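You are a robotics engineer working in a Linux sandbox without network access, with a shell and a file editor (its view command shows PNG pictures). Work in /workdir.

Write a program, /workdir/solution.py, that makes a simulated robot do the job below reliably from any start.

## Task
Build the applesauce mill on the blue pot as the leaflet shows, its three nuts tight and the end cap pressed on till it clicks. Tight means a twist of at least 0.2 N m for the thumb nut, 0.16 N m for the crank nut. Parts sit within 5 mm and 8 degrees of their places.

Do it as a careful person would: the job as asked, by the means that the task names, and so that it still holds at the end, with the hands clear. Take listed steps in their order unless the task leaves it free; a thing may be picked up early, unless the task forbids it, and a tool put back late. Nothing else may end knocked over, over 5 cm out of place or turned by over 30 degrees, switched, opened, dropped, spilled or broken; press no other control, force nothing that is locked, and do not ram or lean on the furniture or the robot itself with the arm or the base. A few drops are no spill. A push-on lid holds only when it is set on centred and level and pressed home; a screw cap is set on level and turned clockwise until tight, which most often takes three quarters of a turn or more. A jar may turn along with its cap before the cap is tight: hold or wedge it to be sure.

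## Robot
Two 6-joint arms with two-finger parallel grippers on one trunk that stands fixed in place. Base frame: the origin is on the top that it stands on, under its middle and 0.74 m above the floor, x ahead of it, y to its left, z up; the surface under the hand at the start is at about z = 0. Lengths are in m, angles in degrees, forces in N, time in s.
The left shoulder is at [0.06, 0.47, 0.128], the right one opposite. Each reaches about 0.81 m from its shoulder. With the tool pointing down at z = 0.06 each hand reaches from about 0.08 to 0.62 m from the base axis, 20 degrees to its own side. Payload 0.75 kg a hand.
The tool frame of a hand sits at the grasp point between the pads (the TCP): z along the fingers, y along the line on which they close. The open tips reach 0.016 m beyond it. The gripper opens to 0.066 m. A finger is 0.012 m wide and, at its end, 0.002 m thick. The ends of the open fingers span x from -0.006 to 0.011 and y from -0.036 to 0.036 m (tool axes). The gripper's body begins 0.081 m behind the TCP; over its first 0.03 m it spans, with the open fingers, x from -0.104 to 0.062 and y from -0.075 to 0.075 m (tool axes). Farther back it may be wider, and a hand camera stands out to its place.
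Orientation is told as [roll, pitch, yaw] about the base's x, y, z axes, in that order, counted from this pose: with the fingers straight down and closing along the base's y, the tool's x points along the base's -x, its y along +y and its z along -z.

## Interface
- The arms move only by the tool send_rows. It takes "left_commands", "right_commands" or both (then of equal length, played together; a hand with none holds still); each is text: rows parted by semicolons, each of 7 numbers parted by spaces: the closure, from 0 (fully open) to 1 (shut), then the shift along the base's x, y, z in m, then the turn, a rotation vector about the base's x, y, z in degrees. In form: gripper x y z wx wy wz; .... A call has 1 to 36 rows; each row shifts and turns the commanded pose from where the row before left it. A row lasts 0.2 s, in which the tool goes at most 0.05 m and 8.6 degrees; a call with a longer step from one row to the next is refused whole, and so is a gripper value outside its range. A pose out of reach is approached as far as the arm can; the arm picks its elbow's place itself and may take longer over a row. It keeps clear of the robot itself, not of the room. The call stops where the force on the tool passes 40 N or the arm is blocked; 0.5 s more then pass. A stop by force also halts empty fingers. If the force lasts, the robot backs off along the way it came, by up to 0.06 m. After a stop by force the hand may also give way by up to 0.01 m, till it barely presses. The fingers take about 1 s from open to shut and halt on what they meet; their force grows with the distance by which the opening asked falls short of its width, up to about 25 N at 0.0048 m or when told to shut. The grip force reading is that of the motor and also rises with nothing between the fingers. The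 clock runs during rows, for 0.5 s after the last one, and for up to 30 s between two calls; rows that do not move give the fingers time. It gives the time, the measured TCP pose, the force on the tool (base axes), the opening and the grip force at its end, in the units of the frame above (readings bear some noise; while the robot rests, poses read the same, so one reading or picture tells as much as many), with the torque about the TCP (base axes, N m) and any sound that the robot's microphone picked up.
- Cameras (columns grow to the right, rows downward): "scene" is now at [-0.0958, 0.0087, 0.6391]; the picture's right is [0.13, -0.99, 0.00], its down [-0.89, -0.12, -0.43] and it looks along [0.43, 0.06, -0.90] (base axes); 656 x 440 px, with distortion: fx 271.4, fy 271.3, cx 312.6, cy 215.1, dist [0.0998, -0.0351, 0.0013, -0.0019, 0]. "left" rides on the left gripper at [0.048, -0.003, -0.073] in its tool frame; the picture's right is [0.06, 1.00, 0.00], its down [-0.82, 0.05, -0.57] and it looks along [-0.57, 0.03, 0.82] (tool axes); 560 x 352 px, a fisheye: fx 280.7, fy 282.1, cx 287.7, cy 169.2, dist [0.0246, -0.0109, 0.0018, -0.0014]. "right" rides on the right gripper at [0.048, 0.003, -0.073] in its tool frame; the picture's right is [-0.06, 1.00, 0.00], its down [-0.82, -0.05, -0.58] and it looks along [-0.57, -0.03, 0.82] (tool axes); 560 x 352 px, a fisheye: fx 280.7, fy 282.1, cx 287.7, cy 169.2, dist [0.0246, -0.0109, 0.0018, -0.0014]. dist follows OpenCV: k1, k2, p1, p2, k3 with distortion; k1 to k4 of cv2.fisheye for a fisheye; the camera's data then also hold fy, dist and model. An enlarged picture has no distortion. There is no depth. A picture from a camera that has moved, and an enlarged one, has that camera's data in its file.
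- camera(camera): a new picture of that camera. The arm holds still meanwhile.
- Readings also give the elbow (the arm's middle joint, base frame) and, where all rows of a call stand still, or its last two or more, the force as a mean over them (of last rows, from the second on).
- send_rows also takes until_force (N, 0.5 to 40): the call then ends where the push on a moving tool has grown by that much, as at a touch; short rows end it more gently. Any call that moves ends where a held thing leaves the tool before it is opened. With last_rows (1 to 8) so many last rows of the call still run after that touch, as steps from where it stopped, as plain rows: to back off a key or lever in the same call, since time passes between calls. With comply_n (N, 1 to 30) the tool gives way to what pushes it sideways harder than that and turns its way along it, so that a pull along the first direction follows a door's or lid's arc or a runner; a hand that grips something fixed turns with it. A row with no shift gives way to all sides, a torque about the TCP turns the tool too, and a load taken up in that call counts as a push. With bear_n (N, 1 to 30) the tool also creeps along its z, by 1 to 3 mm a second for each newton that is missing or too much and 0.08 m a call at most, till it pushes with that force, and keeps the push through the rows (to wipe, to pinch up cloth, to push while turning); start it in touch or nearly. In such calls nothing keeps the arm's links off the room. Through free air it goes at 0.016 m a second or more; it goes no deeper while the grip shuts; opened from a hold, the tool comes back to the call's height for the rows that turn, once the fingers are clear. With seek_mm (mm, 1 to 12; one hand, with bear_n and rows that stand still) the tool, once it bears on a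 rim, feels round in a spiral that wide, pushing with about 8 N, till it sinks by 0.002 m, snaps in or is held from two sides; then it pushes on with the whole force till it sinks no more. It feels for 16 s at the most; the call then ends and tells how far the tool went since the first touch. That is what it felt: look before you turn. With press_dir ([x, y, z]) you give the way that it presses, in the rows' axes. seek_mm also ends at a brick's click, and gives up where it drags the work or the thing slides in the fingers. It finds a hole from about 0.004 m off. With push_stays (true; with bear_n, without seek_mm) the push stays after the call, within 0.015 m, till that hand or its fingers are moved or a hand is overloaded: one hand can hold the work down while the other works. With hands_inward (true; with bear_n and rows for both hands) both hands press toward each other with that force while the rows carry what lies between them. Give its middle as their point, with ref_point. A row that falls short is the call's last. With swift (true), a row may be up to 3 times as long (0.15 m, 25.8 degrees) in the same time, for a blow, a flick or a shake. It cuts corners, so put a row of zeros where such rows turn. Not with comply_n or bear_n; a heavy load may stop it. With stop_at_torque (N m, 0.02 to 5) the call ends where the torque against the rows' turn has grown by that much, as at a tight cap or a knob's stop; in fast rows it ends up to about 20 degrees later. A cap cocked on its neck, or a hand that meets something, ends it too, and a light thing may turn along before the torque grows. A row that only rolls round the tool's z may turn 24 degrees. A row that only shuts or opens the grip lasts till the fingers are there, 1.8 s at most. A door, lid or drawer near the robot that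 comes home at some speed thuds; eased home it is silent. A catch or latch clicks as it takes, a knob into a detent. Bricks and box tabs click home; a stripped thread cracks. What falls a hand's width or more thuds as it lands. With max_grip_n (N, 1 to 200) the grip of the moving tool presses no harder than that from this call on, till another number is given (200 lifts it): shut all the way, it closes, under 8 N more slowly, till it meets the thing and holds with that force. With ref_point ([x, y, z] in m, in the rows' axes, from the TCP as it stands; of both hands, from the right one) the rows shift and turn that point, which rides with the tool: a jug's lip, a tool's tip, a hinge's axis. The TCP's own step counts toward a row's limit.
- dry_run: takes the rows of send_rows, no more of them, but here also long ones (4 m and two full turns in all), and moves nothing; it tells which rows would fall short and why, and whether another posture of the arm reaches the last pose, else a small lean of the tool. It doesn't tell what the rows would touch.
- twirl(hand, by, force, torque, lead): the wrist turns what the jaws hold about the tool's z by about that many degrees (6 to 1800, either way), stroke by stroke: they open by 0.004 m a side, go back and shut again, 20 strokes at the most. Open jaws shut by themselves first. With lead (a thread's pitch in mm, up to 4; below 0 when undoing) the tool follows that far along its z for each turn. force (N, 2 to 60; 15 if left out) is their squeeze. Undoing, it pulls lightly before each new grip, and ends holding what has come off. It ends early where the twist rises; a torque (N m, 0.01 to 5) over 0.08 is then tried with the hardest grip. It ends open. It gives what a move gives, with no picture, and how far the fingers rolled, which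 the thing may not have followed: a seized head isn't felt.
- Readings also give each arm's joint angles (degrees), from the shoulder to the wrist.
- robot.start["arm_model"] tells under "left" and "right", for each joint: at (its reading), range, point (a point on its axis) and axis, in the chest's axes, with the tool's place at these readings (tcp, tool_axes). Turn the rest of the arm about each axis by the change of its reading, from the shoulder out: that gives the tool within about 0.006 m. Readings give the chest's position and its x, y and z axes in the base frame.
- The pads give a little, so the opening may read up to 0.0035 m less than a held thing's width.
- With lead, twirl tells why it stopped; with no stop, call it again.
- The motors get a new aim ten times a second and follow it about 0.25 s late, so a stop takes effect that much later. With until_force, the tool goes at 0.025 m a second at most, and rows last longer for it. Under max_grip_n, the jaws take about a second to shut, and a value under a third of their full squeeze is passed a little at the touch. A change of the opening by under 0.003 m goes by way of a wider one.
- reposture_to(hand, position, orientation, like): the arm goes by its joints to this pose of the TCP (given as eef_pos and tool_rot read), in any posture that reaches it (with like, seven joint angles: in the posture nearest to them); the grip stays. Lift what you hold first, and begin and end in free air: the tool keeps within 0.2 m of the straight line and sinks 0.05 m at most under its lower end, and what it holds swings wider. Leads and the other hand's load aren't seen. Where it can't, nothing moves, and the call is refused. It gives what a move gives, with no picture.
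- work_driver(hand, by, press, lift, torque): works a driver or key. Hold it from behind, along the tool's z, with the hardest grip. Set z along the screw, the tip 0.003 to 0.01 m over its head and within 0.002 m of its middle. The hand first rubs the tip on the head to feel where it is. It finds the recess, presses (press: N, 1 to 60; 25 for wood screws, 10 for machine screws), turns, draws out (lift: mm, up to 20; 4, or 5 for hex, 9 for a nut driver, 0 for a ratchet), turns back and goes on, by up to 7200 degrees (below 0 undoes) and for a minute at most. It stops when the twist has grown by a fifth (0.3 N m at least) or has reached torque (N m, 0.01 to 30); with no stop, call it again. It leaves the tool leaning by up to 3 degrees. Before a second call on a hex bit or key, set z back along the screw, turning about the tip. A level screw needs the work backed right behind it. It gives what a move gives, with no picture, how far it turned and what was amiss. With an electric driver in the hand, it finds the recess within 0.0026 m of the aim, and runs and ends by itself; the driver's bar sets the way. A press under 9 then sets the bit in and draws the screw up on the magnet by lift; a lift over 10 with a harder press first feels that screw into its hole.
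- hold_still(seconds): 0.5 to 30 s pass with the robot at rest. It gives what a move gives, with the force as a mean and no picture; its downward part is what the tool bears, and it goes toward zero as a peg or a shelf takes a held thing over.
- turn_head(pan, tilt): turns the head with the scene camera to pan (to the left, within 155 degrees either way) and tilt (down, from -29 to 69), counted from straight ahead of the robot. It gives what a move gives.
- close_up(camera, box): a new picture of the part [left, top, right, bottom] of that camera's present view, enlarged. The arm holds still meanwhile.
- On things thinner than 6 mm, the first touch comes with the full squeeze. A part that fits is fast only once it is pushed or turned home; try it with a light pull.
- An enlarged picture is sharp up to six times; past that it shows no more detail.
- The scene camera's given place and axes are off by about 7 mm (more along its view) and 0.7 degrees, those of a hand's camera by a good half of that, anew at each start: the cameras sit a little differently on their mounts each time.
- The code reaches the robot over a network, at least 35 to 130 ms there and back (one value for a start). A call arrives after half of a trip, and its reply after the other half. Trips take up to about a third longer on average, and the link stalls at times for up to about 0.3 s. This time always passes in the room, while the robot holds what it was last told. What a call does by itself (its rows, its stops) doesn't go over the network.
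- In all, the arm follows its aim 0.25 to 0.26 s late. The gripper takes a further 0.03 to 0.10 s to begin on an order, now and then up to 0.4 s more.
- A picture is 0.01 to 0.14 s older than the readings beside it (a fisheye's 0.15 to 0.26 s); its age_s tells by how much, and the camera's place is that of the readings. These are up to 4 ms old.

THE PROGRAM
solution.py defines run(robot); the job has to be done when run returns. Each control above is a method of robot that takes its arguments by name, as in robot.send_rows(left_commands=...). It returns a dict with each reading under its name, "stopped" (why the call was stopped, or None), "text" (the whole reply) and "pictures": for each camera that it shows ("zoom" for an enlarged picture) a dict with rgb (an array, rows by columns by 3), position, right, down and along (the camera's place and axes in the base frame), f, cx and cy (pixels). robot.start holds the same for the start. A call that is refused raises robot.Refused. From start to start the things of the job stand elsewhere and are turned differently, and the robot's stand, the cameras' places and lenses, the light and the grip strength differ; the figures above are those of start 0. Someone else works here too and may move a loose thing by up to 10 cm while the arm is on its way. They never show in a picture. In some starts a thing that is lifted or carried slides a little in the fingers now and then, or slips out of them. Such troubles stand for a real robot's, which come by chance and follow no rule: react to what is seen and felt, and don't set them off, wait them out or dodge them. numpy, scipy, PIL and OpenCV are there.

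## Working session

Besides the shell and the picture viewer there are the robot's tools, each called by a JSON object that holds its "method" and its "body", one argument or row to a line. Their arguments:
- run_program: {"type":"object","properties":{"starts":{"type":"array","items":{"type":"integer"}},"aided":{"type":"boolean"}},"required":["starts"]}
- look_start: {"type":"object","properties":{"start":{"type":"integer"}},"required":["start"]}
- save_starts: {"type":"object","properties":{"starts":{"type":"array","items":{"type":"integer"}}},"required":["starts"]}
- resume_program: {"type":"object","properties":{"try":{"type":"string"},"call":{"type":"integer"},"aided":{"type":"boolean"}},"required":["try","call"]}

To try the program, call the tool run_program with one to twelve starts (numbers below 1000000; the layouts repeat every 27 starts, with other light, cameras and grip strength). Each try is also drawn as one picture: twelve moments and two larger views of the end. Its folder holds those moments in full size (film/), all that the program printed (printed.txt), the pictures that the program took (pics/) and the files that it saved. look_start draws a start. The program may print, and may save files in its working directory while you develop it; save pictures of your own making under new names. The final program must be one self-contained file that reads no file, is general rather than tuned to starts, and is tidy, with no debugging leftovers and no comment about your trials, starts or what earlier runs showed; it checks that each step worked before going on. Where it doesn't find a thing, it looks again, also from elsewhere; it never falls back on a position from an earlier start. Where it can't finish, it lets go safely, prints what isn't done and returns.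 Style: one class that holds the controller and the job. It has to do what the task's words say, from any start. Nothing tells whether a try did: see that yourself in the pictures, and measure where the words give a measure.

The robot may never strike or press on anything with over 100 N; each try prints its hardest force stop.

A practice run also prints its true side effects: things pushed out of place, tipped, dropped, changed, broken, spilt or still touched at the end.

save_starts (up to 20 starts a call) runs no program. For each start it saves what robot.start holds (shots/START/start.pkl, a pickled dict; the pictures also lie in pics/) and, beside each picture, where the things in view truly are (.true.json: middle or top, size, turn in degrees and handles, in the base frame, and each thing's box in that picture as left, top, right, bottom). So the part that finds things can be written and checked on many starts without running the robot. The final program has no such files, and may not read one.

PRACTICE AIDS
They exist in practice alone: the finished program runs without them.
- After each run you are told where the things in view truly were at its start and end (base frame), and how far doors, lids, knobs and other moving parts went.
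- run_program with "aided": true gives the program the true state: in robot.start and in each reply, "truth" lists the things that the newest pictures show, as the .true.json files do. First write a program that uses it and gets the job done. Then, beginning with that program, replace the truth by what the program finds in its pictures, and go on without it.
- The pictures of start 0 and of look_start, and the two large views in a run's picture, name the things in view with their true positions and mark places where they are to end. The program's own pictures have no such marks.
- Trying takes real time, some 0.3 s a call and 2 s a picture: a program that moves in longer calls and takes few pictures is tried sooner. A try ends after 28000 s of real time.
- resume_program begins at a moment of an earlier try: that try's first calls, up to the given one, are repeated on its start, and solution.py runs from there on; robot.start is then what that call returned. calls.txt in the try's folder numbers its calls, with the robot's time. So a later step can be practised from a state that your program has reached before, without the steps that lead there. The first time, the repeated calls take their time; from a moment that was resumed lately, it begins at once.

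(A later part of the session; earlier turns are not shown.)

```bash
cd /workdir && cat src/40_plan.py src/50_search.py
```

```text
    # ---- Planning ----

    @staticmethod
    def skin(shape, gap):
        """Points all over a shape's surface."""
        points = []
        for kind, corners, centre in shape:
            if kind == 'lathe':
                for a, b in zip(corners, np.roll(corners, -1, 0)):
                    for r, z in np.linspace(a, b, int(norm(b - a) / gap) + 2):
                        angles = np.linspace(0, 2 * np.pi, int(2 * np.pi * r / gap) + 6)
                        points.append(centre + np.c_[r * np.cos(angles), r * np.sin(angles), z + 0 * angles])
            elif kind == 'hull':
                for triangle in corners[ConvexHull(corners).simplices]:
                    count = int(norm(np.ptp(triangle, axis=0)) / gap) + 1
                    i, j = np.tril_indices(count + 1)
                    points.append(np.c_[count - i, i - j, j] @ triangle / count)
        points = np.vstack(points)
        return points[np.unique(np.round(points / gap * 1.5), axis=0, return_index=True)[1]]

    def cells(self, points):
        return tuple(np.clip(np.round((points[:, :2] - self.MAP_CORNER) / self.CELL), 0, np.subtract(self.MAP, 1))
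                     .astype(int).T)

    def held(self, hand):
        return [name for name in self.things() if hand in self.chain(name)]

    def load(self, hand):
        """Points on what a hand holds, in its frame."""
        return np.vstack([np.zeros((0, 3)), *[moved(self.where(n, hand), self.skins[n][::5]) for n in self.held(hand)]])

    def relief(self, but=(), hands=()):
        """Height maps of what stands on the table: as it is, and swollen by ever wider margins."""
        heights, but = np.full(self.MAP, -1, np.float32), (*but, *self.held('left'), *self.held('right'))
        points = np.vstack([moved(self.where(name), self.skins[name]) for name in self.things() if name not in but]
                           + [moved(self.where(hand), self.skin(self.shape(hand), 0.005)) for hand in hands])
        np.maximum.at(heights, self.cells(points), points[:, 2].astype(np.float32))
        return np.array([cv2.dilate(heights, cv2.getStructuringElement(cv2.MORPH_ELLIPSE, (2 * n + 1,) * 2))
                         + 0.7 * n * self.CELL for n in (0, 1, 2, 4, 7)])

    def crowding(self, hand, posture, opening, relief, load=None):
        """A cost for how near the arm comes to anything; infinite where it would touch."""
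        _, elbow, wrist, tool = self.links(hand, posture)
        finger = self.finger + (0, opening / 2, 0)
        forearm = np.linspace(elbow[:3, 3], wrist[:3, 3], 25) - (0, 0, 0.04)
        bulk = np.vstack([moved(tool, self.body), forearm])
        points = np.vstack([bulk, *[moved(tool, p) for p in (finger, finger * (1, -1, 1), load) if p is not None]])
        cells = self.cells(points)
        near = (relief[:, cells[0], cells[1]] > points[:, 2]).sum(1)
        if near[0] or bulk[:, 2].min() < 0.008:
            return np.inf
        return near ** 0.3 @ (0, 6, 3, 1, 0.3) + 300 * max(0, (self.unknown[cells] - points[:, 2]).max())

    def strain(self, hand, tool, opening, rise, relief, load=None):
        """A cost for working at a pose and rising from it; infinite where that can't be done."""
        postures = np.array([self.posture(hand, shift(z=z) @ tool) for z in (0, rise)])
        room = self.joint_room(postures - np.degrees(self.errors[hand + ' arm'][:6])).min(0)
        if room.min() < 0:
            return np.inf
        return (np.exp(-room / 6).sum() * 6 + abs(postures[0, [3, 5]]) @ (0.03, 0.02)
                + self.crowding(hand, postures[0], opening, relief, load))

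    def tool_at(self, point, azimuth, tilt=0.0, side=0.0):
        """The tool with its pads at a point; its camera looks toward the azimuth, and its fingers tilt that way."""
        return pose((0, 0, azimuth), point) @ pose((side, 0, 0)) @ pose((0, -tilt, 0)) @ self.DOWN @ shift(*-self.PAD)

    def grasps(self, name, tilts):
        """The ways to hold a part: each with a cost and the tool's pose in the part's frame."""
        for tilt, (rank, z) in itertools.product(tilts, enumerate(self.PARTS[name].pads)):
            cost = (tilt / 15) ** 2 + 2 * rank
            z = MM * max(z, 5 + 0.03 * abs(tilt))
            if name == 'collar':
                for a, way in itertools.product(range(0, 360, 15), (90, -90)):
                    yield cost, spin(a) @ self.tool_at((0.068, 0, z), way, tilt)
            elif name == 'bowl':
                for a, half, way in itertools.product(range(30, 151, 15), (0, 180), (1, -1)):
                    yield cost, spin(a + half) @ self.tool_at((0.0665, 0, z), 90 * way, tilt, 21 * way)
            elif name in ('bar', 'crank'):
                for (order, x), a in itertools.product(enumerate((0, -15, 15) if name == 'bar' else (26, 34)), (0, 180)):
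                    yield cost + 4 * bool(order), self.tool_at((x * MM, 0, z), a, tilt)
                for a in range(0, 360, 30) if name == 'crank' else ():
                    yield cost + 30, self.tool_at((0.06, 0, 0.028), a, tilt)
            else:
                for a in range(0, 360, 15):
                    grasp = self.tool_at((0, 0, z), a, tilt)
                    yield cost, grasp @ shift(self.PAD[0]) if 'nut' in name and not tilt else grasp

    def gap(self, name):
        """The opening with which the fingers go over a part."""
        return (self.PARTS[name].width + (24 if name == 'bowl' else 14)) * MM

    def options(self, hand, name, places, rise, tilts, relief):
        """For each grasp, the cost of the best of these places for the part, and that place."""
        known, result = {}, []
        for cost, grasp in self.grasps(name, tilts):
            strains = []
            for place in places:
                key = ((place @ grasp).round(4) + 0).tobytes()
                if key not in known:
                    known[key] = self.strain(hand, place @ grasp, self.gap(name), rise, relief)
                strains.append(known[key])
            result.append((cost + min(strains) + self.random.uniform(0, 3 * self.setbacks), grasp, places[np.argmin(strains)]))
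        return result

    def best_move(self, hand, name, starts, ends, rise, tilts):
        """The cheapest way for a hand to take a part from one place to another: cost, hand, grasp and the end."""
        relief = self.relief(but=[name])
        picks = self.options(hand, name, starts, 0.03, tilts, relief)
        puts = self.options(hand, name, ends, rise, tilts, relief) if min(p[0] for p in picks) < np.inf else picks
        for (cost, grasp, start), (more, _, end) in sorted(zip(picks, puts), key=lambda pair: pair[0][0] + pair[1][0]):
            if cost + more == np.inf or self.clears_base(hand, start @ grasp):
                return cost + more, hand, grasp, end
        return np.inf, hand, None, None

    def clears_base(self, hand, tool):
        """Whether the robot lets the hand go to this pose, if that is close to the arm's own base."""
        outward = (tool[:3, 3] - self.shoulder[hand])[:2]
        if norm(outward) > 0.2:
            return True
        read = self.as_read(hand, tool)
        above = self.posture(hand, shift(*0.08 * unit(outward), 0.08) @ read)
        tools = [self.links(hand, posture)[3] for posture in np.linspace(self.aim[hand], above, 8)]
        tools += [shift(*-0.004 * unit(outward), z) @ read for z in (0.03, 0.015, 0)]
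        rows = [self.row(1 - 0.045 / self.WIDEST, step_between(*pair)) for pair in zip(tools, tools[1:])]
        return 'fall short' not in self.robot.dry_run(**{hand + '_commands': ';'.join(rows)})['text']

    def raised(self, hand, tool, height=0.0, inward=0.0):
        """The tool at that height at least, drawn toward the shoulder by that much, or more if the reach demands."""
        result = shift(z=max(0, height - tool[2, 3])) @ tool
        wrist = result[:3, 3] - self.WRIST * tool[:3, 2] - self.shoulder[hand]
        excess = norm(wrist[:2]) - np.sqrt(max(0.596 ** 2 - wrist[2] ** 2, 0.01))
        return shift(*-unit(wrist[:2]) * max(excess, inward)) @ result

    def route(self, hand, goal):
        """A way up, across and down to a pose, no higher or longer than it takes to clear everything well."""
        relief, start, load = self.relief(hands=[self.other(hand)]), self.where(hand), self.load(hand)

        def crowding(tool):
            return self.crowding(hand, self.posture(hand, tool), self.opening[hand], relief, load)

        level = [(z, z, 0, 0, 0.5) for z in np.arange(min(start[2, 3], goal[2, 3], 0.3), 0.35, 0.02)]
        arched = self.random.uniform((0.02, 0.02, 0.1, 0, 0.2), (0.3, 0.3, 0.38, 0.15, 0.8), (150, 5))
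        least, best = np.inf, None
        for tried, (first, last, top, inward, share) in enumerate([*level, *arched]):
            a, c = self.posture(hand, self.raised(hand, start, first)), self.posture(hand, self.raised(hand, goal, last))
            b = self.posture(hand, self.raised(hand, self.links(hand, a + share * (c - a))[3], top, inward))
            across = [self.links(hand, posture)[3] for posture in (a, *self.sweep(a, b), *self.sweep(b, c))]
            up, down = self.line(start, across[0], 0.03), self.line(across[-1], goal, 0.025)
            length, worst = 0.3 * len(up + across + down), 0
            for tool in self.random.permutation(across):
                worst = max(worst, crowding(tool))
                if length + worst >= least:
                    break
            if length + worst < least and all(crowding(tool) < np.inf for tool in up + down[:-1]):
                least, best, clear = length + worst, up + across[1:] + down, worst < 3
            if best is not None and clear and tried >= len(level) - 1:
                break
        if best is None:
            raise Mishap(f'the {hand} hand finds no free way')
        return best

    @staticmethod
    def sweep(a, b):
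        return list(np.linspace(a, b, int(abs((b - a) / (4.5, 5, 6, 8, 8, 8)).max()) + 2)[1:])

    @staticmethod
    def line(a, b, length):
        """Poses along the straight way from a to b, in steps of that length at most."""
        step = step_between(a, b)
        count = int(np.ceil(max(norm(step[:3]) / length, norm(step[3:]) / 6) - 0.01))
        return [stepped(a, step * (i + 1) / count) for i in range(count)]

    # ---- Finding things on the table ----

    def miscolour(self, picture, name, T):
        """A penalty for how unlike its own colour a thing would look at pose T in the camera's frame."""
        pixels = self.project(picture, moved(T, self.skins[name][::len(self.skins[name]) // 200 + 1]))
        x, y = pixels[self.inside(picture, pixels)].astype(int).T
        if len(x) < 10:
            return 1
        if 'level' not in picture:
            picture['level'] = np.log(np.median(picture['rgb'][::8, ::8], (0, 1)) + 8).mean()
        red, green, blue = np.log(np.median(picture['rgb'][y, x], 0) + 8)
        usual, leeway = next(colour for names, colour in self.COLOURS.items() if name in names)
        tint = np.array([(red + green + blue) / 3 - picture['level'], red - green, blue - green])
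        return 0.04 * max(0, norm((tint - usual) / leeway) ** 2 - 1)

    def table_view(self, picture, offset=(0, 0, 0)):
        """The homography from a place on the table to the pixel of the point that lies at an offset from it."""
        lens = np.array([(picture['f'], 0, picture['cx']), (0, picture['f'], picture['cy']), (0, 0, 1)])
        return lens @ (inv(self.where(picture['camera'])) @ shift(*offset))[:3, [0, 1, 3]]

    def scan(self, picture, name):
        """Tries the model at all places on the table that an enlarged picture shows; gives the best, with scores."""
        camera, maps = self.where(picture['camera']), self.edge_maps(picture, 2)
        size = maps.shape[2] // 3, maps.shape[1] // 3
        onto_table = inv(self.table_view(picture)) @ np.diag([3, 3, 1])

        def place(x, y):
            point = onto_table @ (x, y, 1)
            return shift(*point[:2] / point[2])

        scores, stances = [], self.stances(name)
        for stance in stances:
            T = inv(camera) @ place(size[0] / 2, size[1] / 2) @ stance
            eye = inv(T)[:3, 3]
            points, tangents, lifted = self.outline(self.SHAPES[name], eye, np.ptp(self.skins[name], axis=0).max() / 14)
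            seen = np.flatnonzero(~self.hidden(self.SHAPES[name], lifted, eye))
            seen = seen[::len(seen) // 70 + 1]
            bins = self.traced(picture, T, points[seen], tangents[seen])[2]
            scores.append(sum(cv2.warpPerspective(maps[b], self.table_view(picture, point) @ onto_table, size, borderValue=0.1,
                                                  flags=cv2.INTER_NEAREST | cv2.WARP_INVERSE_MAP)
                              for b, point in zip(bins, moved(stance, points[seen]))) / len(seen))
        best, which = np.max(scores, 0), np.argmax(scores, 0)
        peaks = np.argwhere((best == cv2.dilate(best, np.ones((7, 7)))) & (best > 0.15))
        poses = [(best[y, x], place(x, y) @ stances[which[y, x]]) for y, x in sorted(peaks, key=lambda p: -best[tuple(p)])[:40]]
        return [(score - self.miscolour(picture, name, inv(camera) @ T), T) for score, T in poses]

    def stances(self, name):
        """The poses in which a thing may stand with its middle over the origin."""
        turns = {'pot': range(0, 180, 12), 'bowl': range(0, 180, 9), 'paddle': range(0, 180, 12), 'bar': range(0, 180, 5),
                 'crank': range(0, 360, 10), 'holder': range(0, 90, 10)}.get(name, [0])
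        return [spin(turn) @ shift(-0.03 * (name == 'crank')) for turn in turns]

    def vacant(self, name, T):
        """Whether a thing could stand at this pose, on the table and clear of all that is known."""
        points = moved(T, self.skins[name][::5])
        low = [moved(self.where(other), self.skins[other]) for other in self.things() if other != name]
        low = np.vstack([np.zeros((1, 3)), *[p[p[:, 2] < 0.03] for p in low]])
        on_table = (np.clip(points[:, :2], *self.TABLE) == points[:, :2]).all(1).mean() > 0.1
        return on_table and (KDTree(low).query(points, distance_upper_bound=0.004)[0] < 1).mean() < 0.15

    def forget(self, name):
        for other in [other for other in self.things() if name in self.chain(other)]:
            del self.local[other]

    def best_turn(self, picture, name, T):
        """The turn about its own axis with which a thing at pose T in the camera's frame matches the picture best."""
        def score(turn):
            pixels, _, bins, _ = self.traced(picture, T @ turn, *self.visible_outline(picture, name, T @ turn))
            x, y = np.round(pixels).astype(int).T
            return (self.edge_maps(picture, 2)[bins, y, x] - 0.2).sum()

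        return max((spin(a) for a in range(0, 180, 3)), key=score)

    def claim(self, camera, name, guess):
        """Looks closely at a guess. If the thing is there, it is known from now on."""
        turn = {'leaflet': 1.5, 'other leaflet': 1.5}.get(name, 7 if len(self.stances(name)) > 1 else 0)
        self.add_frame(name, None, guess, spread((4, 4, 0.2), (0.3, 0.3, turn)))
        picture = self.take(camera, self.around(name, 0.025))
        found = picture and self.fit(picture, name, self.where(name, camera), self.doubt(name, camera))
        if found and name in ('pot', 'bowl', 'paddle'):
            self.local[name] = guess @ self.best_turn(picture, name, found['pose'])
            found = self.fit(picture, name, self.where(name, camera), self.doubt(name, camera))
        if found and name == 'crank':
            turn = pose((0, 0, 180), (0.06, 0, 0))
            other = self.fit(picture, name, self.where(name, camera) @ turn, self.doubt(name, camera))
            if other and other['quality'] > found['quality']:
                found, self.local[name] = other, guess @ turn
        if not (found and found['quality'] - self.miscolour(picture, name, found['pose']) > 0.5
                and self.vacant(name, self.where(camera) @ found['pose'])):
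            self.forget(name)
            return False
        self.loosen(name, spread((30, 30, 0), 0) + spread(3, 1) * ('leaflet' in name))
        self.learn(name, camera, found['information'], found['pull'])
        if name == 'holder' and 'spindle' not in self.local:
            self.add_frame('spindle', name, shift(z=0.005), spread((0.4, 0.4, 0.2), (0.7, 0.7, 5)))
        return True

    def search(self, pictures, names):
        """Finds those of the things that are not known yet and that the pictures show."""
        camera = pictures[0]['camera']
        for name in [name for name in self.SOUGHT if name in names and name not in self.local]:
            guesses = [guess for picture in pictures for guess in self.scan(picture, name) if guess[0] > 0.24]
            tried = []
            for _, T in sorted(guesses, key=lambda g: (sum(norm(g[1][:2, 3] - p) < 0.015 for p in self.misses), -g[0])):
                if len(tried) == 3 + self.setbacks:
                    break
                points = moved(T, self.skins[name][::len(self.skins[name]) // 60 + 1])
                if (all(norm(points.mean(0) - middle) > 0.012 for middle in tried)
                        and self.in_sight(points, camera).mean() > 0.6 and self.vacant(name, T)):
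                    tried.append(points.mean(0))
                    if self.claim(camera, name, T):
                        break

    def table_tiles(self):
        corners = itertools.product(((-0.02, 0.33), (0.27, 0.75)), ((0.17, 0.62), (-0.19, 0.24), (-0.56, -0.12)))
        return [self.take('scene camera', list(itertools.product(x, y, [0]))) for x, y in corners]

    def chart_clutter(self, tiles):
        """Sharp edges on the table that no known thing explains are other people's things, of unknown height."""
        cell = np.array([(0, self.CELL, self.MAP_CORNER[0]), (self.CELL, 0, self.MAP_CORNER[1]), (0, 0, 1)])
        edges = np.zeros(self.MAP, np.float32)
        for tile in tiles:
            tint = np.log(tile['smooth'] + 25)
            steps = norm(cv2.morphologyEx(tint, cv2.MORPH_GRADIENT, np.ones((4, 4))), axis=2)
            edges = np.maximum(edges, cv2.warpPerspective(cv2.dilate(steps, np.ones((3, 3))), self.table_view(tile) @ cell,
                                                          self.MAP[::-1], flags=cv2.WARP_INVERSE_MAP))
        places = np.indices(self.MAP).reshape(2, -1).T * self.CELL + self.MAP_CORNER
        clutter = (edges > 0.3).ravel()
        for offset in 0.011 * np.array([(0, 0), (1, 1), (1, -1), (-1, 1), (-1, -1), (1, 0), (-1, 0), (0, 1), (0, -1)]):
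            clutter[clutter] = self.in_sight(np.pad(places[clutter] + offset, ((0, 0), (0, 1))), 'scene camera')
        clutter = cv2.morphologyEx(clutter.reshape(self.MAP).astype(np.float32), cv2.MORPH_CLOSE, np.ones((9, 9)))
        self.unknown = 0.065 * cv2.dilate(cv2.medianBlur(clutter, 5), np.ones((5, 5)))
        # Behind the hindmost thing there may be a wall.
        self.unknown[np.flatnonzero((self.relief()[0] >= 0).any(1))[-1]:] = 0.4

    def viewpoint(self, places, hope):
        """The hand and the pose from which most of the hopeful places can be seen, and which of them those are."""
        relief, views = self.relief(), []
        for place in self.random.choice(places, 150, p=hope / hope.sum()):
            hand, tilt = self.HANDS[self.random.integers(2)], self.random.uniform(-10, 25)
            tool = self.tool_at(place, bearing(place - self.shoulder[hand]) + self.random.uniform(-100, 100), tilt)
            tool = tool @ shift(0.03, 0, -self.random.uniform(0.15, 0.28))
            strain = self.strain(hand, tool, self.WIDEST, 0, relief)
            if strain < 12:
                camera = tool @ self.local[hand + ' camera']
                x, y, z = moved(inv(camera), places).T
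                seen = (abs(x) < 0.7 * z) & (-0.6 * z < y) & (y < -0.05 * z)
                seen[seen] = self.in_sight(places[seen], None, self.HANDS, camera[:3, 3])
                views.append((hope @ seen / (1 + strain / 30), hand, tool, seen))
        if not views:
            raise Mishap('no hand can look at the table')
        return max(views, key=lambda view: view[0])[1:]

    def hunt(self, names, looks):
        """Looks for missing things with the hands' cameras, first where the scene camera can't see or a thing was last."""
        (x0, y0), (x1, y1) = self.TABLE
        places = np.mgrid[x0 + 0.03:x1 - 0.02:0.015, y0 + 0.05:y1 - 0.02:0.015, 0.003:0.004].reshape(3, -1).T
        places = places[self.relief()[1][self.cells(places)] < 0]
        hope = np.where(self.in_sight(places, 'scene camera'), 0.03, 1)
        for name in set(names) & set(self.origin):
            hope[norm((places - self.origin[name][:3, 3])[:, :2], axis=1) < 0.13] *= 40
        for _ in range(looks):
            if all(name in self.local for name in names):
                break
            hand, tool, seen = self.viewpoint(places, hope)
            hope[seen] *= 0.02
            self.use(hand)
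            self.open_to(hand, self.WIDEST)
            self.travel(hand, tool)
            camera = self.where(hand + ' camera')
            self.search([self.take(hand + ' camera', moved(camera, [(x - 0.36, -0.65, 1), (x + 0.36, 0.1, 1)]))
                         for x in (-0.5, 0, 0.5)], names)

    def lose(self, name):
        """Notes that a thing is not where it was believed to be."""
        name = 'holder' if self.parent[name] == 'holder' else name
        self.origin[name] = self.where(name)
        self.misses.append(self.origin[name][:2, 3])
        self.forget(name)

    def locate(self, name):
        """Finds a missing thing: near where it was last, anywhere on the table, or at last from close by."""
        if name == 'spindle':
            self.forget('holder')
        name = 'holder' if name == 'spindle' else name
        for hand in self.HANDS:
            self.park(hand)
        if name in self.origin:
            corners = np.array(list(itertools.product((-0.13, 0.13), (-0.13, 0.13), [0])))
            picture = self.take('scene camera', corners + self.origin[name][:3, 3] * (1, 1, 0))
            if picture:
                self.search([picture], [name])
        if name not in self.local:
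            self.search(self.table_tiles(), [name])
        self.hunt([name], 12)
        if name not in self.local:
            raise Mishap(f'the {name} is nowhere to be seen')

    def survey(self):
        """Gets the arms out of the way and finds all that is on the table."""
        for hand in self.HANDS:
            self.reset_aim(hand)
            self.learn_mount(hand)
            self.park(hand)
        self.note(self.robot.turn_head(pan=0, tilt=57))
        self.add_frame('scene camera', None, self.given_pose(self.take('scene camera')), spread((6, 6, 10), 0.7))
        self.search([self.take('scene camera', [(0.7, 2, 0.6), (0, -2, 0)])], self.SOUGHT[:2])
        tiles = self.table_tiles()
        self.search(tiles, self.SOUGHT[2:])
        self.hunt(self.SOUGHT[2:], 4)
        self.chart_clutter(tiles)
```

```bash
cd /workdir && sed -n 1,260p src/60_job.py
```

```text
    # ---- Handling ----

    def travel(self, hand, goal):
        self.droop[hand] *= 0.5
        self.follow(hand, self.route(hand, goal), rest=4)

    def park(self, hand):
        side = np.sign(self.shoulder[hand][1])
        goal = self.tool_at(self.shoulder[hand] + (0.2, 0.12 * side, 0.13), 31 * side)
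        if norm(step_between(self.where(hand), goal)[:3]) > 0.05:
            self.travel(hand, goal)
            self.reset_aim(hand)

    def other(self, hand):
        return self.HANDS[hand == 'left']

    def use(self, hand):
        self.park(self.other(hand))

    def open_to(self, hand, opening):
        self.closure[hand] = max(0.0, 1 - opening / self.WIDEST)

    def learn_mount(self, hand):
        """The fingers show how the camera sits on the hand."""
        corners = list(itertools.product((-0.025, 0.025), (-0.042, 0.042), (0, 0.02)))
        return self.measure(self.take(hand + ' camera', moved(self.where(hand), corners)), hand)

    def settle(self, hand, goal, tolerance, tries=3):
        for _ in range(tries):
            if norm(step_between(self.where(hand), goal)[:3] * (1, 1, 0.7)) < tolerance:
                break
            self.follow(hand, self.line(self.where(hand), goal, 0.01), rest=1)

    def near(self, name, distance):
        """The thing and the things round it, the large ones first."""
        names = [n for n in self.things() if n in ('pot', 'holder', *self.PARTS) and norm((self.where(n) - self.where(name))[:2, 3]) < distance]
        return sorted(names, key=lambda n: -len(self.skins[n]))

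    def drawn_up(self, hand, tool, height):
        """The tool drawn up by a height, within the plane between its fingers."""
        way = (0, 0, 1) - tool[2, 1] * tool[:3, 1]
        return self.raised(hand, shift(*way * height / way[2]) @ tool)

    def headroom(self, name, grasp):
        """How far the open fingers have to rise from a grasp to be clear of the part."""
        points = self.skins[name] - moved(grasp, self.PAD)
        return points[norm(points[:, :2], axis=1) < 0.02, 2].max(initial=0) + 0.012

    def withdraw(self, hand):
        """Draws the hand up till its fingers and its load are clear of all that is under them."""
        tool = self.where(hand)
        points = moved(tool, np.vstack([self.load(hand), self.skin(self.shape(hand)[:6], 0.006)]))
        rise = (np.maximum(self.relief()[2][self.cells(points)], 0) - points[:, 2]).max() + 0.015
        if rise > 0:
            self.follow(hand, self.line(tool, self.drawn_up(hand, tool, rise), 0.007))

    def pick(self, hand, name, grasp):
        clear = self.headroom(name, grasp)

        def over(height):
            return self.drawn_up(hand, self.where(name) @ grasp, height)

        def check(*view):
            if not self.look(hand + ' camera', name, *view)[name]:
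                self.lose(name)
                raise Mishap(f'the {name} is not where it was')

        self.use(hand)
        self.open_to(hand, self.WIDEST)
        self.travel(hand, self.raised(hand, over(clear + 0.01) @ shift(z=-0.05)))
        check(0.04, self.near(name, 0.12))
        self.open_to(hand, self.gap(name))
        self.follow(hand, self.line(self.where(hand), over(clear + 0.003), 0.015), rest=3)
        check()
        self.settle(hand, over(clear - 0.003), 0.003, 2)
        self.settle(hand, over(0.002), 0.001, 1)
        self.settle(hand, over(0), 0.001)
        self.closure[hand] = 1.0
        self.send(hand, [])
        self.origin[name] = self.where(name)
        self.attach(name, hand)
        self.loosen(name, spread((0.7, 1.5, 0.7), (2, 2, 2 if self.PARTS[name].period else 0)), grasp @ shift(*self.PAD))
        self.follow(hand, self.line(self.where(hand), shift(z=0.028) @ self.where(hand), 0.007), rest=3)
        if self.empty(hand) or not self.look(hand + ' camera', name)[name]:
            raise Mishap(f'the {name} is not in the fingers')

    def empty(self, hand):
        return self.opening[hand] < 0.0008

    def release(self, hand, name, parent):
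        rise = self.headroom(name, self.where(hand, name)) + 0.02
        self.open_to(hand, self.gap(name))
        self.attach(name, parent)
        self.send(hand, [], rest=1)
        self.follow(hand, self.line(self.where(hand), self.drawn_up(hand, self.where(hand), rise), 0.01), rest=3)

    def mill(self):
        return [name for name in ('pot', *self.PARTS) if name in self.local and 'pot' in self.chain(name)]

    def unsettle(self):
        """Work on the mill shifts its parts within their play."""
        self.loosen('pot', spread((1, 1, 0), (0, 0, 0.2)))
        for name in self.mill()[1:]:
            part, T = self.PARTS[name], self.local[name]
            play = {'collar': 1, 'bowl': 0.8, 'sieve': 0.7, 'spring': 1.2, 'grip': 0.5}.get(name, 0.3)
            turn = {'bowl': 2, 'spindle': 5, 'paddle': 2.5, 'bar': 0.3, 'crank': 2.5}.get(name, 0.1)
            tilt = {'spindle': 1.2, 'paddle': 1.5, 'washer': 2, 'bush': 1, 'crank': 2, 'grip': 1, 'cap': 2}.get(name, 0.2)
            kept = np.array([name in ('collar', 'bowl', 'sieve')] * 2 + [name in (*self.TORQUES, 'cap')])
            rest = pose((0, 0, bearing(T[:, 0])), np.where(kept, T[:3, 3], np.multiply(part.seat, MM)))
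            if name in ('spindle', 'crank'):
                rest[:3, :3] = T[:3, :3]
            self.add_frame(name, part.base, rest, spread((play, play, 1 if kept[2] else 0.4), (tilt, tilt, turn)))

    def carrying(self, hand, name, height):
        """The tool's pose that puts the held part at a height in mm over its seat."""
        return self.where('seat') @ shift(z=height * MM) @ self.where(hand, name)

    def offset(self, name):
        """Where the part is, counted from its seat: three lengths in mm and three angles."""
        return step_between(np.eye(4), self.where(name, 'seat')) / (MM, MM, MM, 1, 1, 1)

    def landmarks(self):
        """The parts of the mill whose edges are plain enough to steer by, the plainest first."""
        names = set(self.mill()) - ({'collar', 'sieve', 'spring'} if 'paddle' in self.mill() else set())
        return sorted(names, key=lambda n: (n != 'bar', n == 'pot', -len(self.skins[n])))

    def watch(self, hand, name, margin):
        if self.parent[name] == hand:
            self.loosen(name, self.leeway(name) * 0.003)
        return self.look(hand + ' camera', name, margin, self.landmarks())

    def view_share(self, hand, tool, points):
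        """The share of these points that the hand's camera would see from a pose, past the fingers and their load."""
        camera, points = hand + ' camera', moved(self.where(hand) @ inv(tool), points)
        pixels = self.project(self.lens[camera], moved(inv(self.where(camera)), points))
        others = [name for name in (*self.HANDS, *self.things()) if hand not in self.chain(name)]
        return (self.inside(self.lens[camera], pixels) & self.in_sight(points, camera, others)).mean()

    def vantage(self, hand, name, height, thrift):
        """The pose near the one over the seat in which the part hides least of what it is to go on."""
        part, relief, load = self.PARTS[name], self.relief(), self.load(hand)
        points = self.skins[part.base]
        points = points[(points[:, 2] > points[:, 2].max() - 0.012) & (norm((points - np.multiply(part.seat, MM))[:, :2], axis=1) < 0.1)]
        points = moved(self.where(part.base), self.random.choice(points, 150)) + self.random.normal(0, 0.002, (150, 3))
        over, views = self.carrying(hand, name, height), []
        for distance, a in [(0, 0), *itertools.product((0.012, 0.022, 0.04, 0.06), range(0, 360, 45))]:
            tool = self.raised(hand, shift(*spin(a + bearing(over[:, 1]))[:2, 0] * distance) @ over)
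            views.append((self.view_share(hand, tool, points) - thrift * distance
                          - 0.004 * self.strain(hand, tool, self.opening[hand], 0, relief, load), tool))
        return max(views, key=lambda view: view[0])[1]

    def sight(self, hand, name):
        """Holds the part near its place and looks at both."""
        entry = self.PARTS[name].entry
        self.travel(hand, self.vantage(hand, name, entry + 30, 4))
        views = [self.watch(hand, name, 0.08)]
        self.follow(hand, self.line(self.where(hand), self.vantage(hand, name, entry + 16, 12), 0.01))
        views += [self.look('scene camera', name, 0.04, self.landmarks()), self.watch(hand, name, 0.045)]
        for thing in (name, self.landmarks()[0]):
            if self.empty(hand) or not any(view[thing] for view in views):
                raise Mishap(f'the {thing} is not where it should be')

    def line_up(self, hand, name, height):
        """Brings the part exactly over its seat, just above a height."""
        for above in (10, 7, 5, 3.5, 2.5, 2, 2):
            self.follow(hand, self.line(self.where(hand), self.carrying(hand, name, height + above), 0.008), rest=1)
            offset = self.offset(name)
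            if above < 6 and norm(offset[:2]) + abs(offset[5]) * (name == 'bar') < 0.6:
                break

    def sink(self, hand, name, end):
        """Lowers the part toward a height over its seat, till it is there or sinks no more."""
        for stride in itertools.chain((5, 7), itertools.repeat(9)):
            height = self.offset(name)[2]
            goal = max(height - stride, end - 3)
            self.follow(hand, self.line(self.where(hand), self.carrying(hand, name, goal), 0.0046), False, rest=1)
            now = self.offset(name)[2]
            if now < end + 0.7 or (now > height - 1.5 and stride > 5):
                return

    def insert(self, hand, name, height, end):
        """Lowers the held part from a height over its seat. Where it catches, it is lifted and tried a little aside."""
        for attempt in range(16):
            if attempt % 3 == 0 and height > self.PARTS[name].entry - 3:
                self.sight(hand, name)
            seat, size = self.local['seat'], np.sqrt(attempt // 2)
            turn = size * (-1) ** attempt * {'bar': 0.3, 'paddle': 3.5, 'crank': 3.5}.get(name, 0)
            self.local['seat'] = seat @ spin(137 * attempt) @ shift(0.6 * size * MM) @ spin(turn - 137 * attempt)
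            self.line_up(hand, name, height)
            self.sink(hand, name, end)
            self.local['seat'] = seat
            self.unsettle()
            self.watch(hand, name, 0.04)
            height = self.offset(name)[2]
            if height < end + 3.5 or self.clicked:
                return
            self.follow(hand, self.line(self.where(hand), shift(z=0.008) @ self.where(hand), 0.004), False, rest=1)
        raise Mishap(f'the {name} does not go onto its seat')

    def seats(self, name):
        """The poses on its base that a part may take."""
        part = self.PARTS[name]
        seat = shift(*np.multiply(part.seat, MM))
        if name == 'bowl':
            seat = seat @ spin(self.outward('pot') + 90 - self.heading('collar'))
        elif name == 'crank':
            seat = seat @ spin(90 * round((self.heading('paddle') - self.heading('spindle')) / 90))
        step = 15 if not part.period or name == 'spindle' else 90 if name == 'paddle' else 180
        return [seat @ spin(a) for a in range(0, 360, step)]

    def heading(self, name):
        return bearing(self.where(name)[:, 0])

    def outward(self, name):
        """The bearing of a thing from the left shoulder."""
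        return bearing(self.where(name)[:3, 3] - self.shoulder['left'])

    def relay_spot(self, name):
        """A free place on the table that both hands reach, and the part's turn there."""
        heights, best = self.relief(but=[name])[0], []
        free, tall, known = (cv2.distanceTransform(mask.astype(np.uint8), cv2.DIST_L2, 5) * self.CELL
                             for mask in (heights < 0, heights < 0.06, self.unknown == 0))
        for x, y, a in itertools.product(np.arange(0.08, 0.45, 0.015), np.arange(-0.2, 0.2, 0.015),
                                         range(0, self.PARTS[name].period or 1, 30)):
            place = pose((0, 0, a), (x, y, 0))
            cells = self.cells(moved(place, self.skins[name][::9]))
            reach = {hand: norm((place[:3, 3] - self.shoulder[hand])[:2]) for hand in self.HANDS}
            if free[cells].min() > 0.012:
                best.append((min(free[cells].min(), known[cells].min() + 0.01, 0.04) + 0.3 * min(tall[self.cells(place[None, :3, 3])][0], 0.1)
                             - max(0, reach['left'] - 0.55) - 0.3 * max(0, reach['right'] - 0.55), len(best), place))
        return [place for _, _, place in sorted(best, reverse=True)]

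    def set_down(self, hand, name, place):
        self.travel(hand, shift(z=0.025) @ place @ self.where(hand, name))
        self.look(hand + ' camera', name)
        for z in (0.006, -0.003):
            goal = shift(z=z) @ place @ self.where(hand, name)
            self.follow(hand, self.line(self.where(hand), goal, 0.005), z > 0, rest=1)
        self.release(hand, name, None)
        T = self.where(name)
        self.add_frame(name, None, pose((0, 0, bearing(T[:, 0])), (*T[:2, 3], 0)), spread((2, 2, 0.2), (0.3, 0.3, 2)))

    def fetch(self, name):
        """Gets the part into the hand that is to fit it, if need be by way of the table's middle. Gives that hand."""
        part = self.PARTS[name]
        hands = self.HANDS if name in ('collar', 'bowl', 'spindle') else ['left']
        rise, tilts = (part.entry + 12) * MM, self.TILTS[:1 if name in self.TORQUES else None]
        for relayed in (False, True):
            ends = [self.where(part.base) @ seat for seat in self.seats(name)]
            cost, hand, grasp, end = min((self.best_move(h, name, [self.where(name)], ends, rise, tilts) for h in hands),
                                         key=lambda move: move[0])
            if cost < np.inf and (len(hands) == 2 or (180 - lean(grasp) < 20 and cost < 60)) or relayed:
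                break
            moves = [(np.inf, None, None, None)]
            for place in self.relay_spot(name)[:40:4] if name != 'spindle' else ():
                places = [place @ spin(a) for a in range(0, 360, part.period or 15)]
                onward = self.best_move('left', name, [place], ends, rise, tilts[:2])[0]
                moves += [(move[0] + onward, *move[1:]) for move in
                          (self.best_move(h, name, [self.where(name)], places, 0.03, self.TILTS) for h in self.HANDS)]
```

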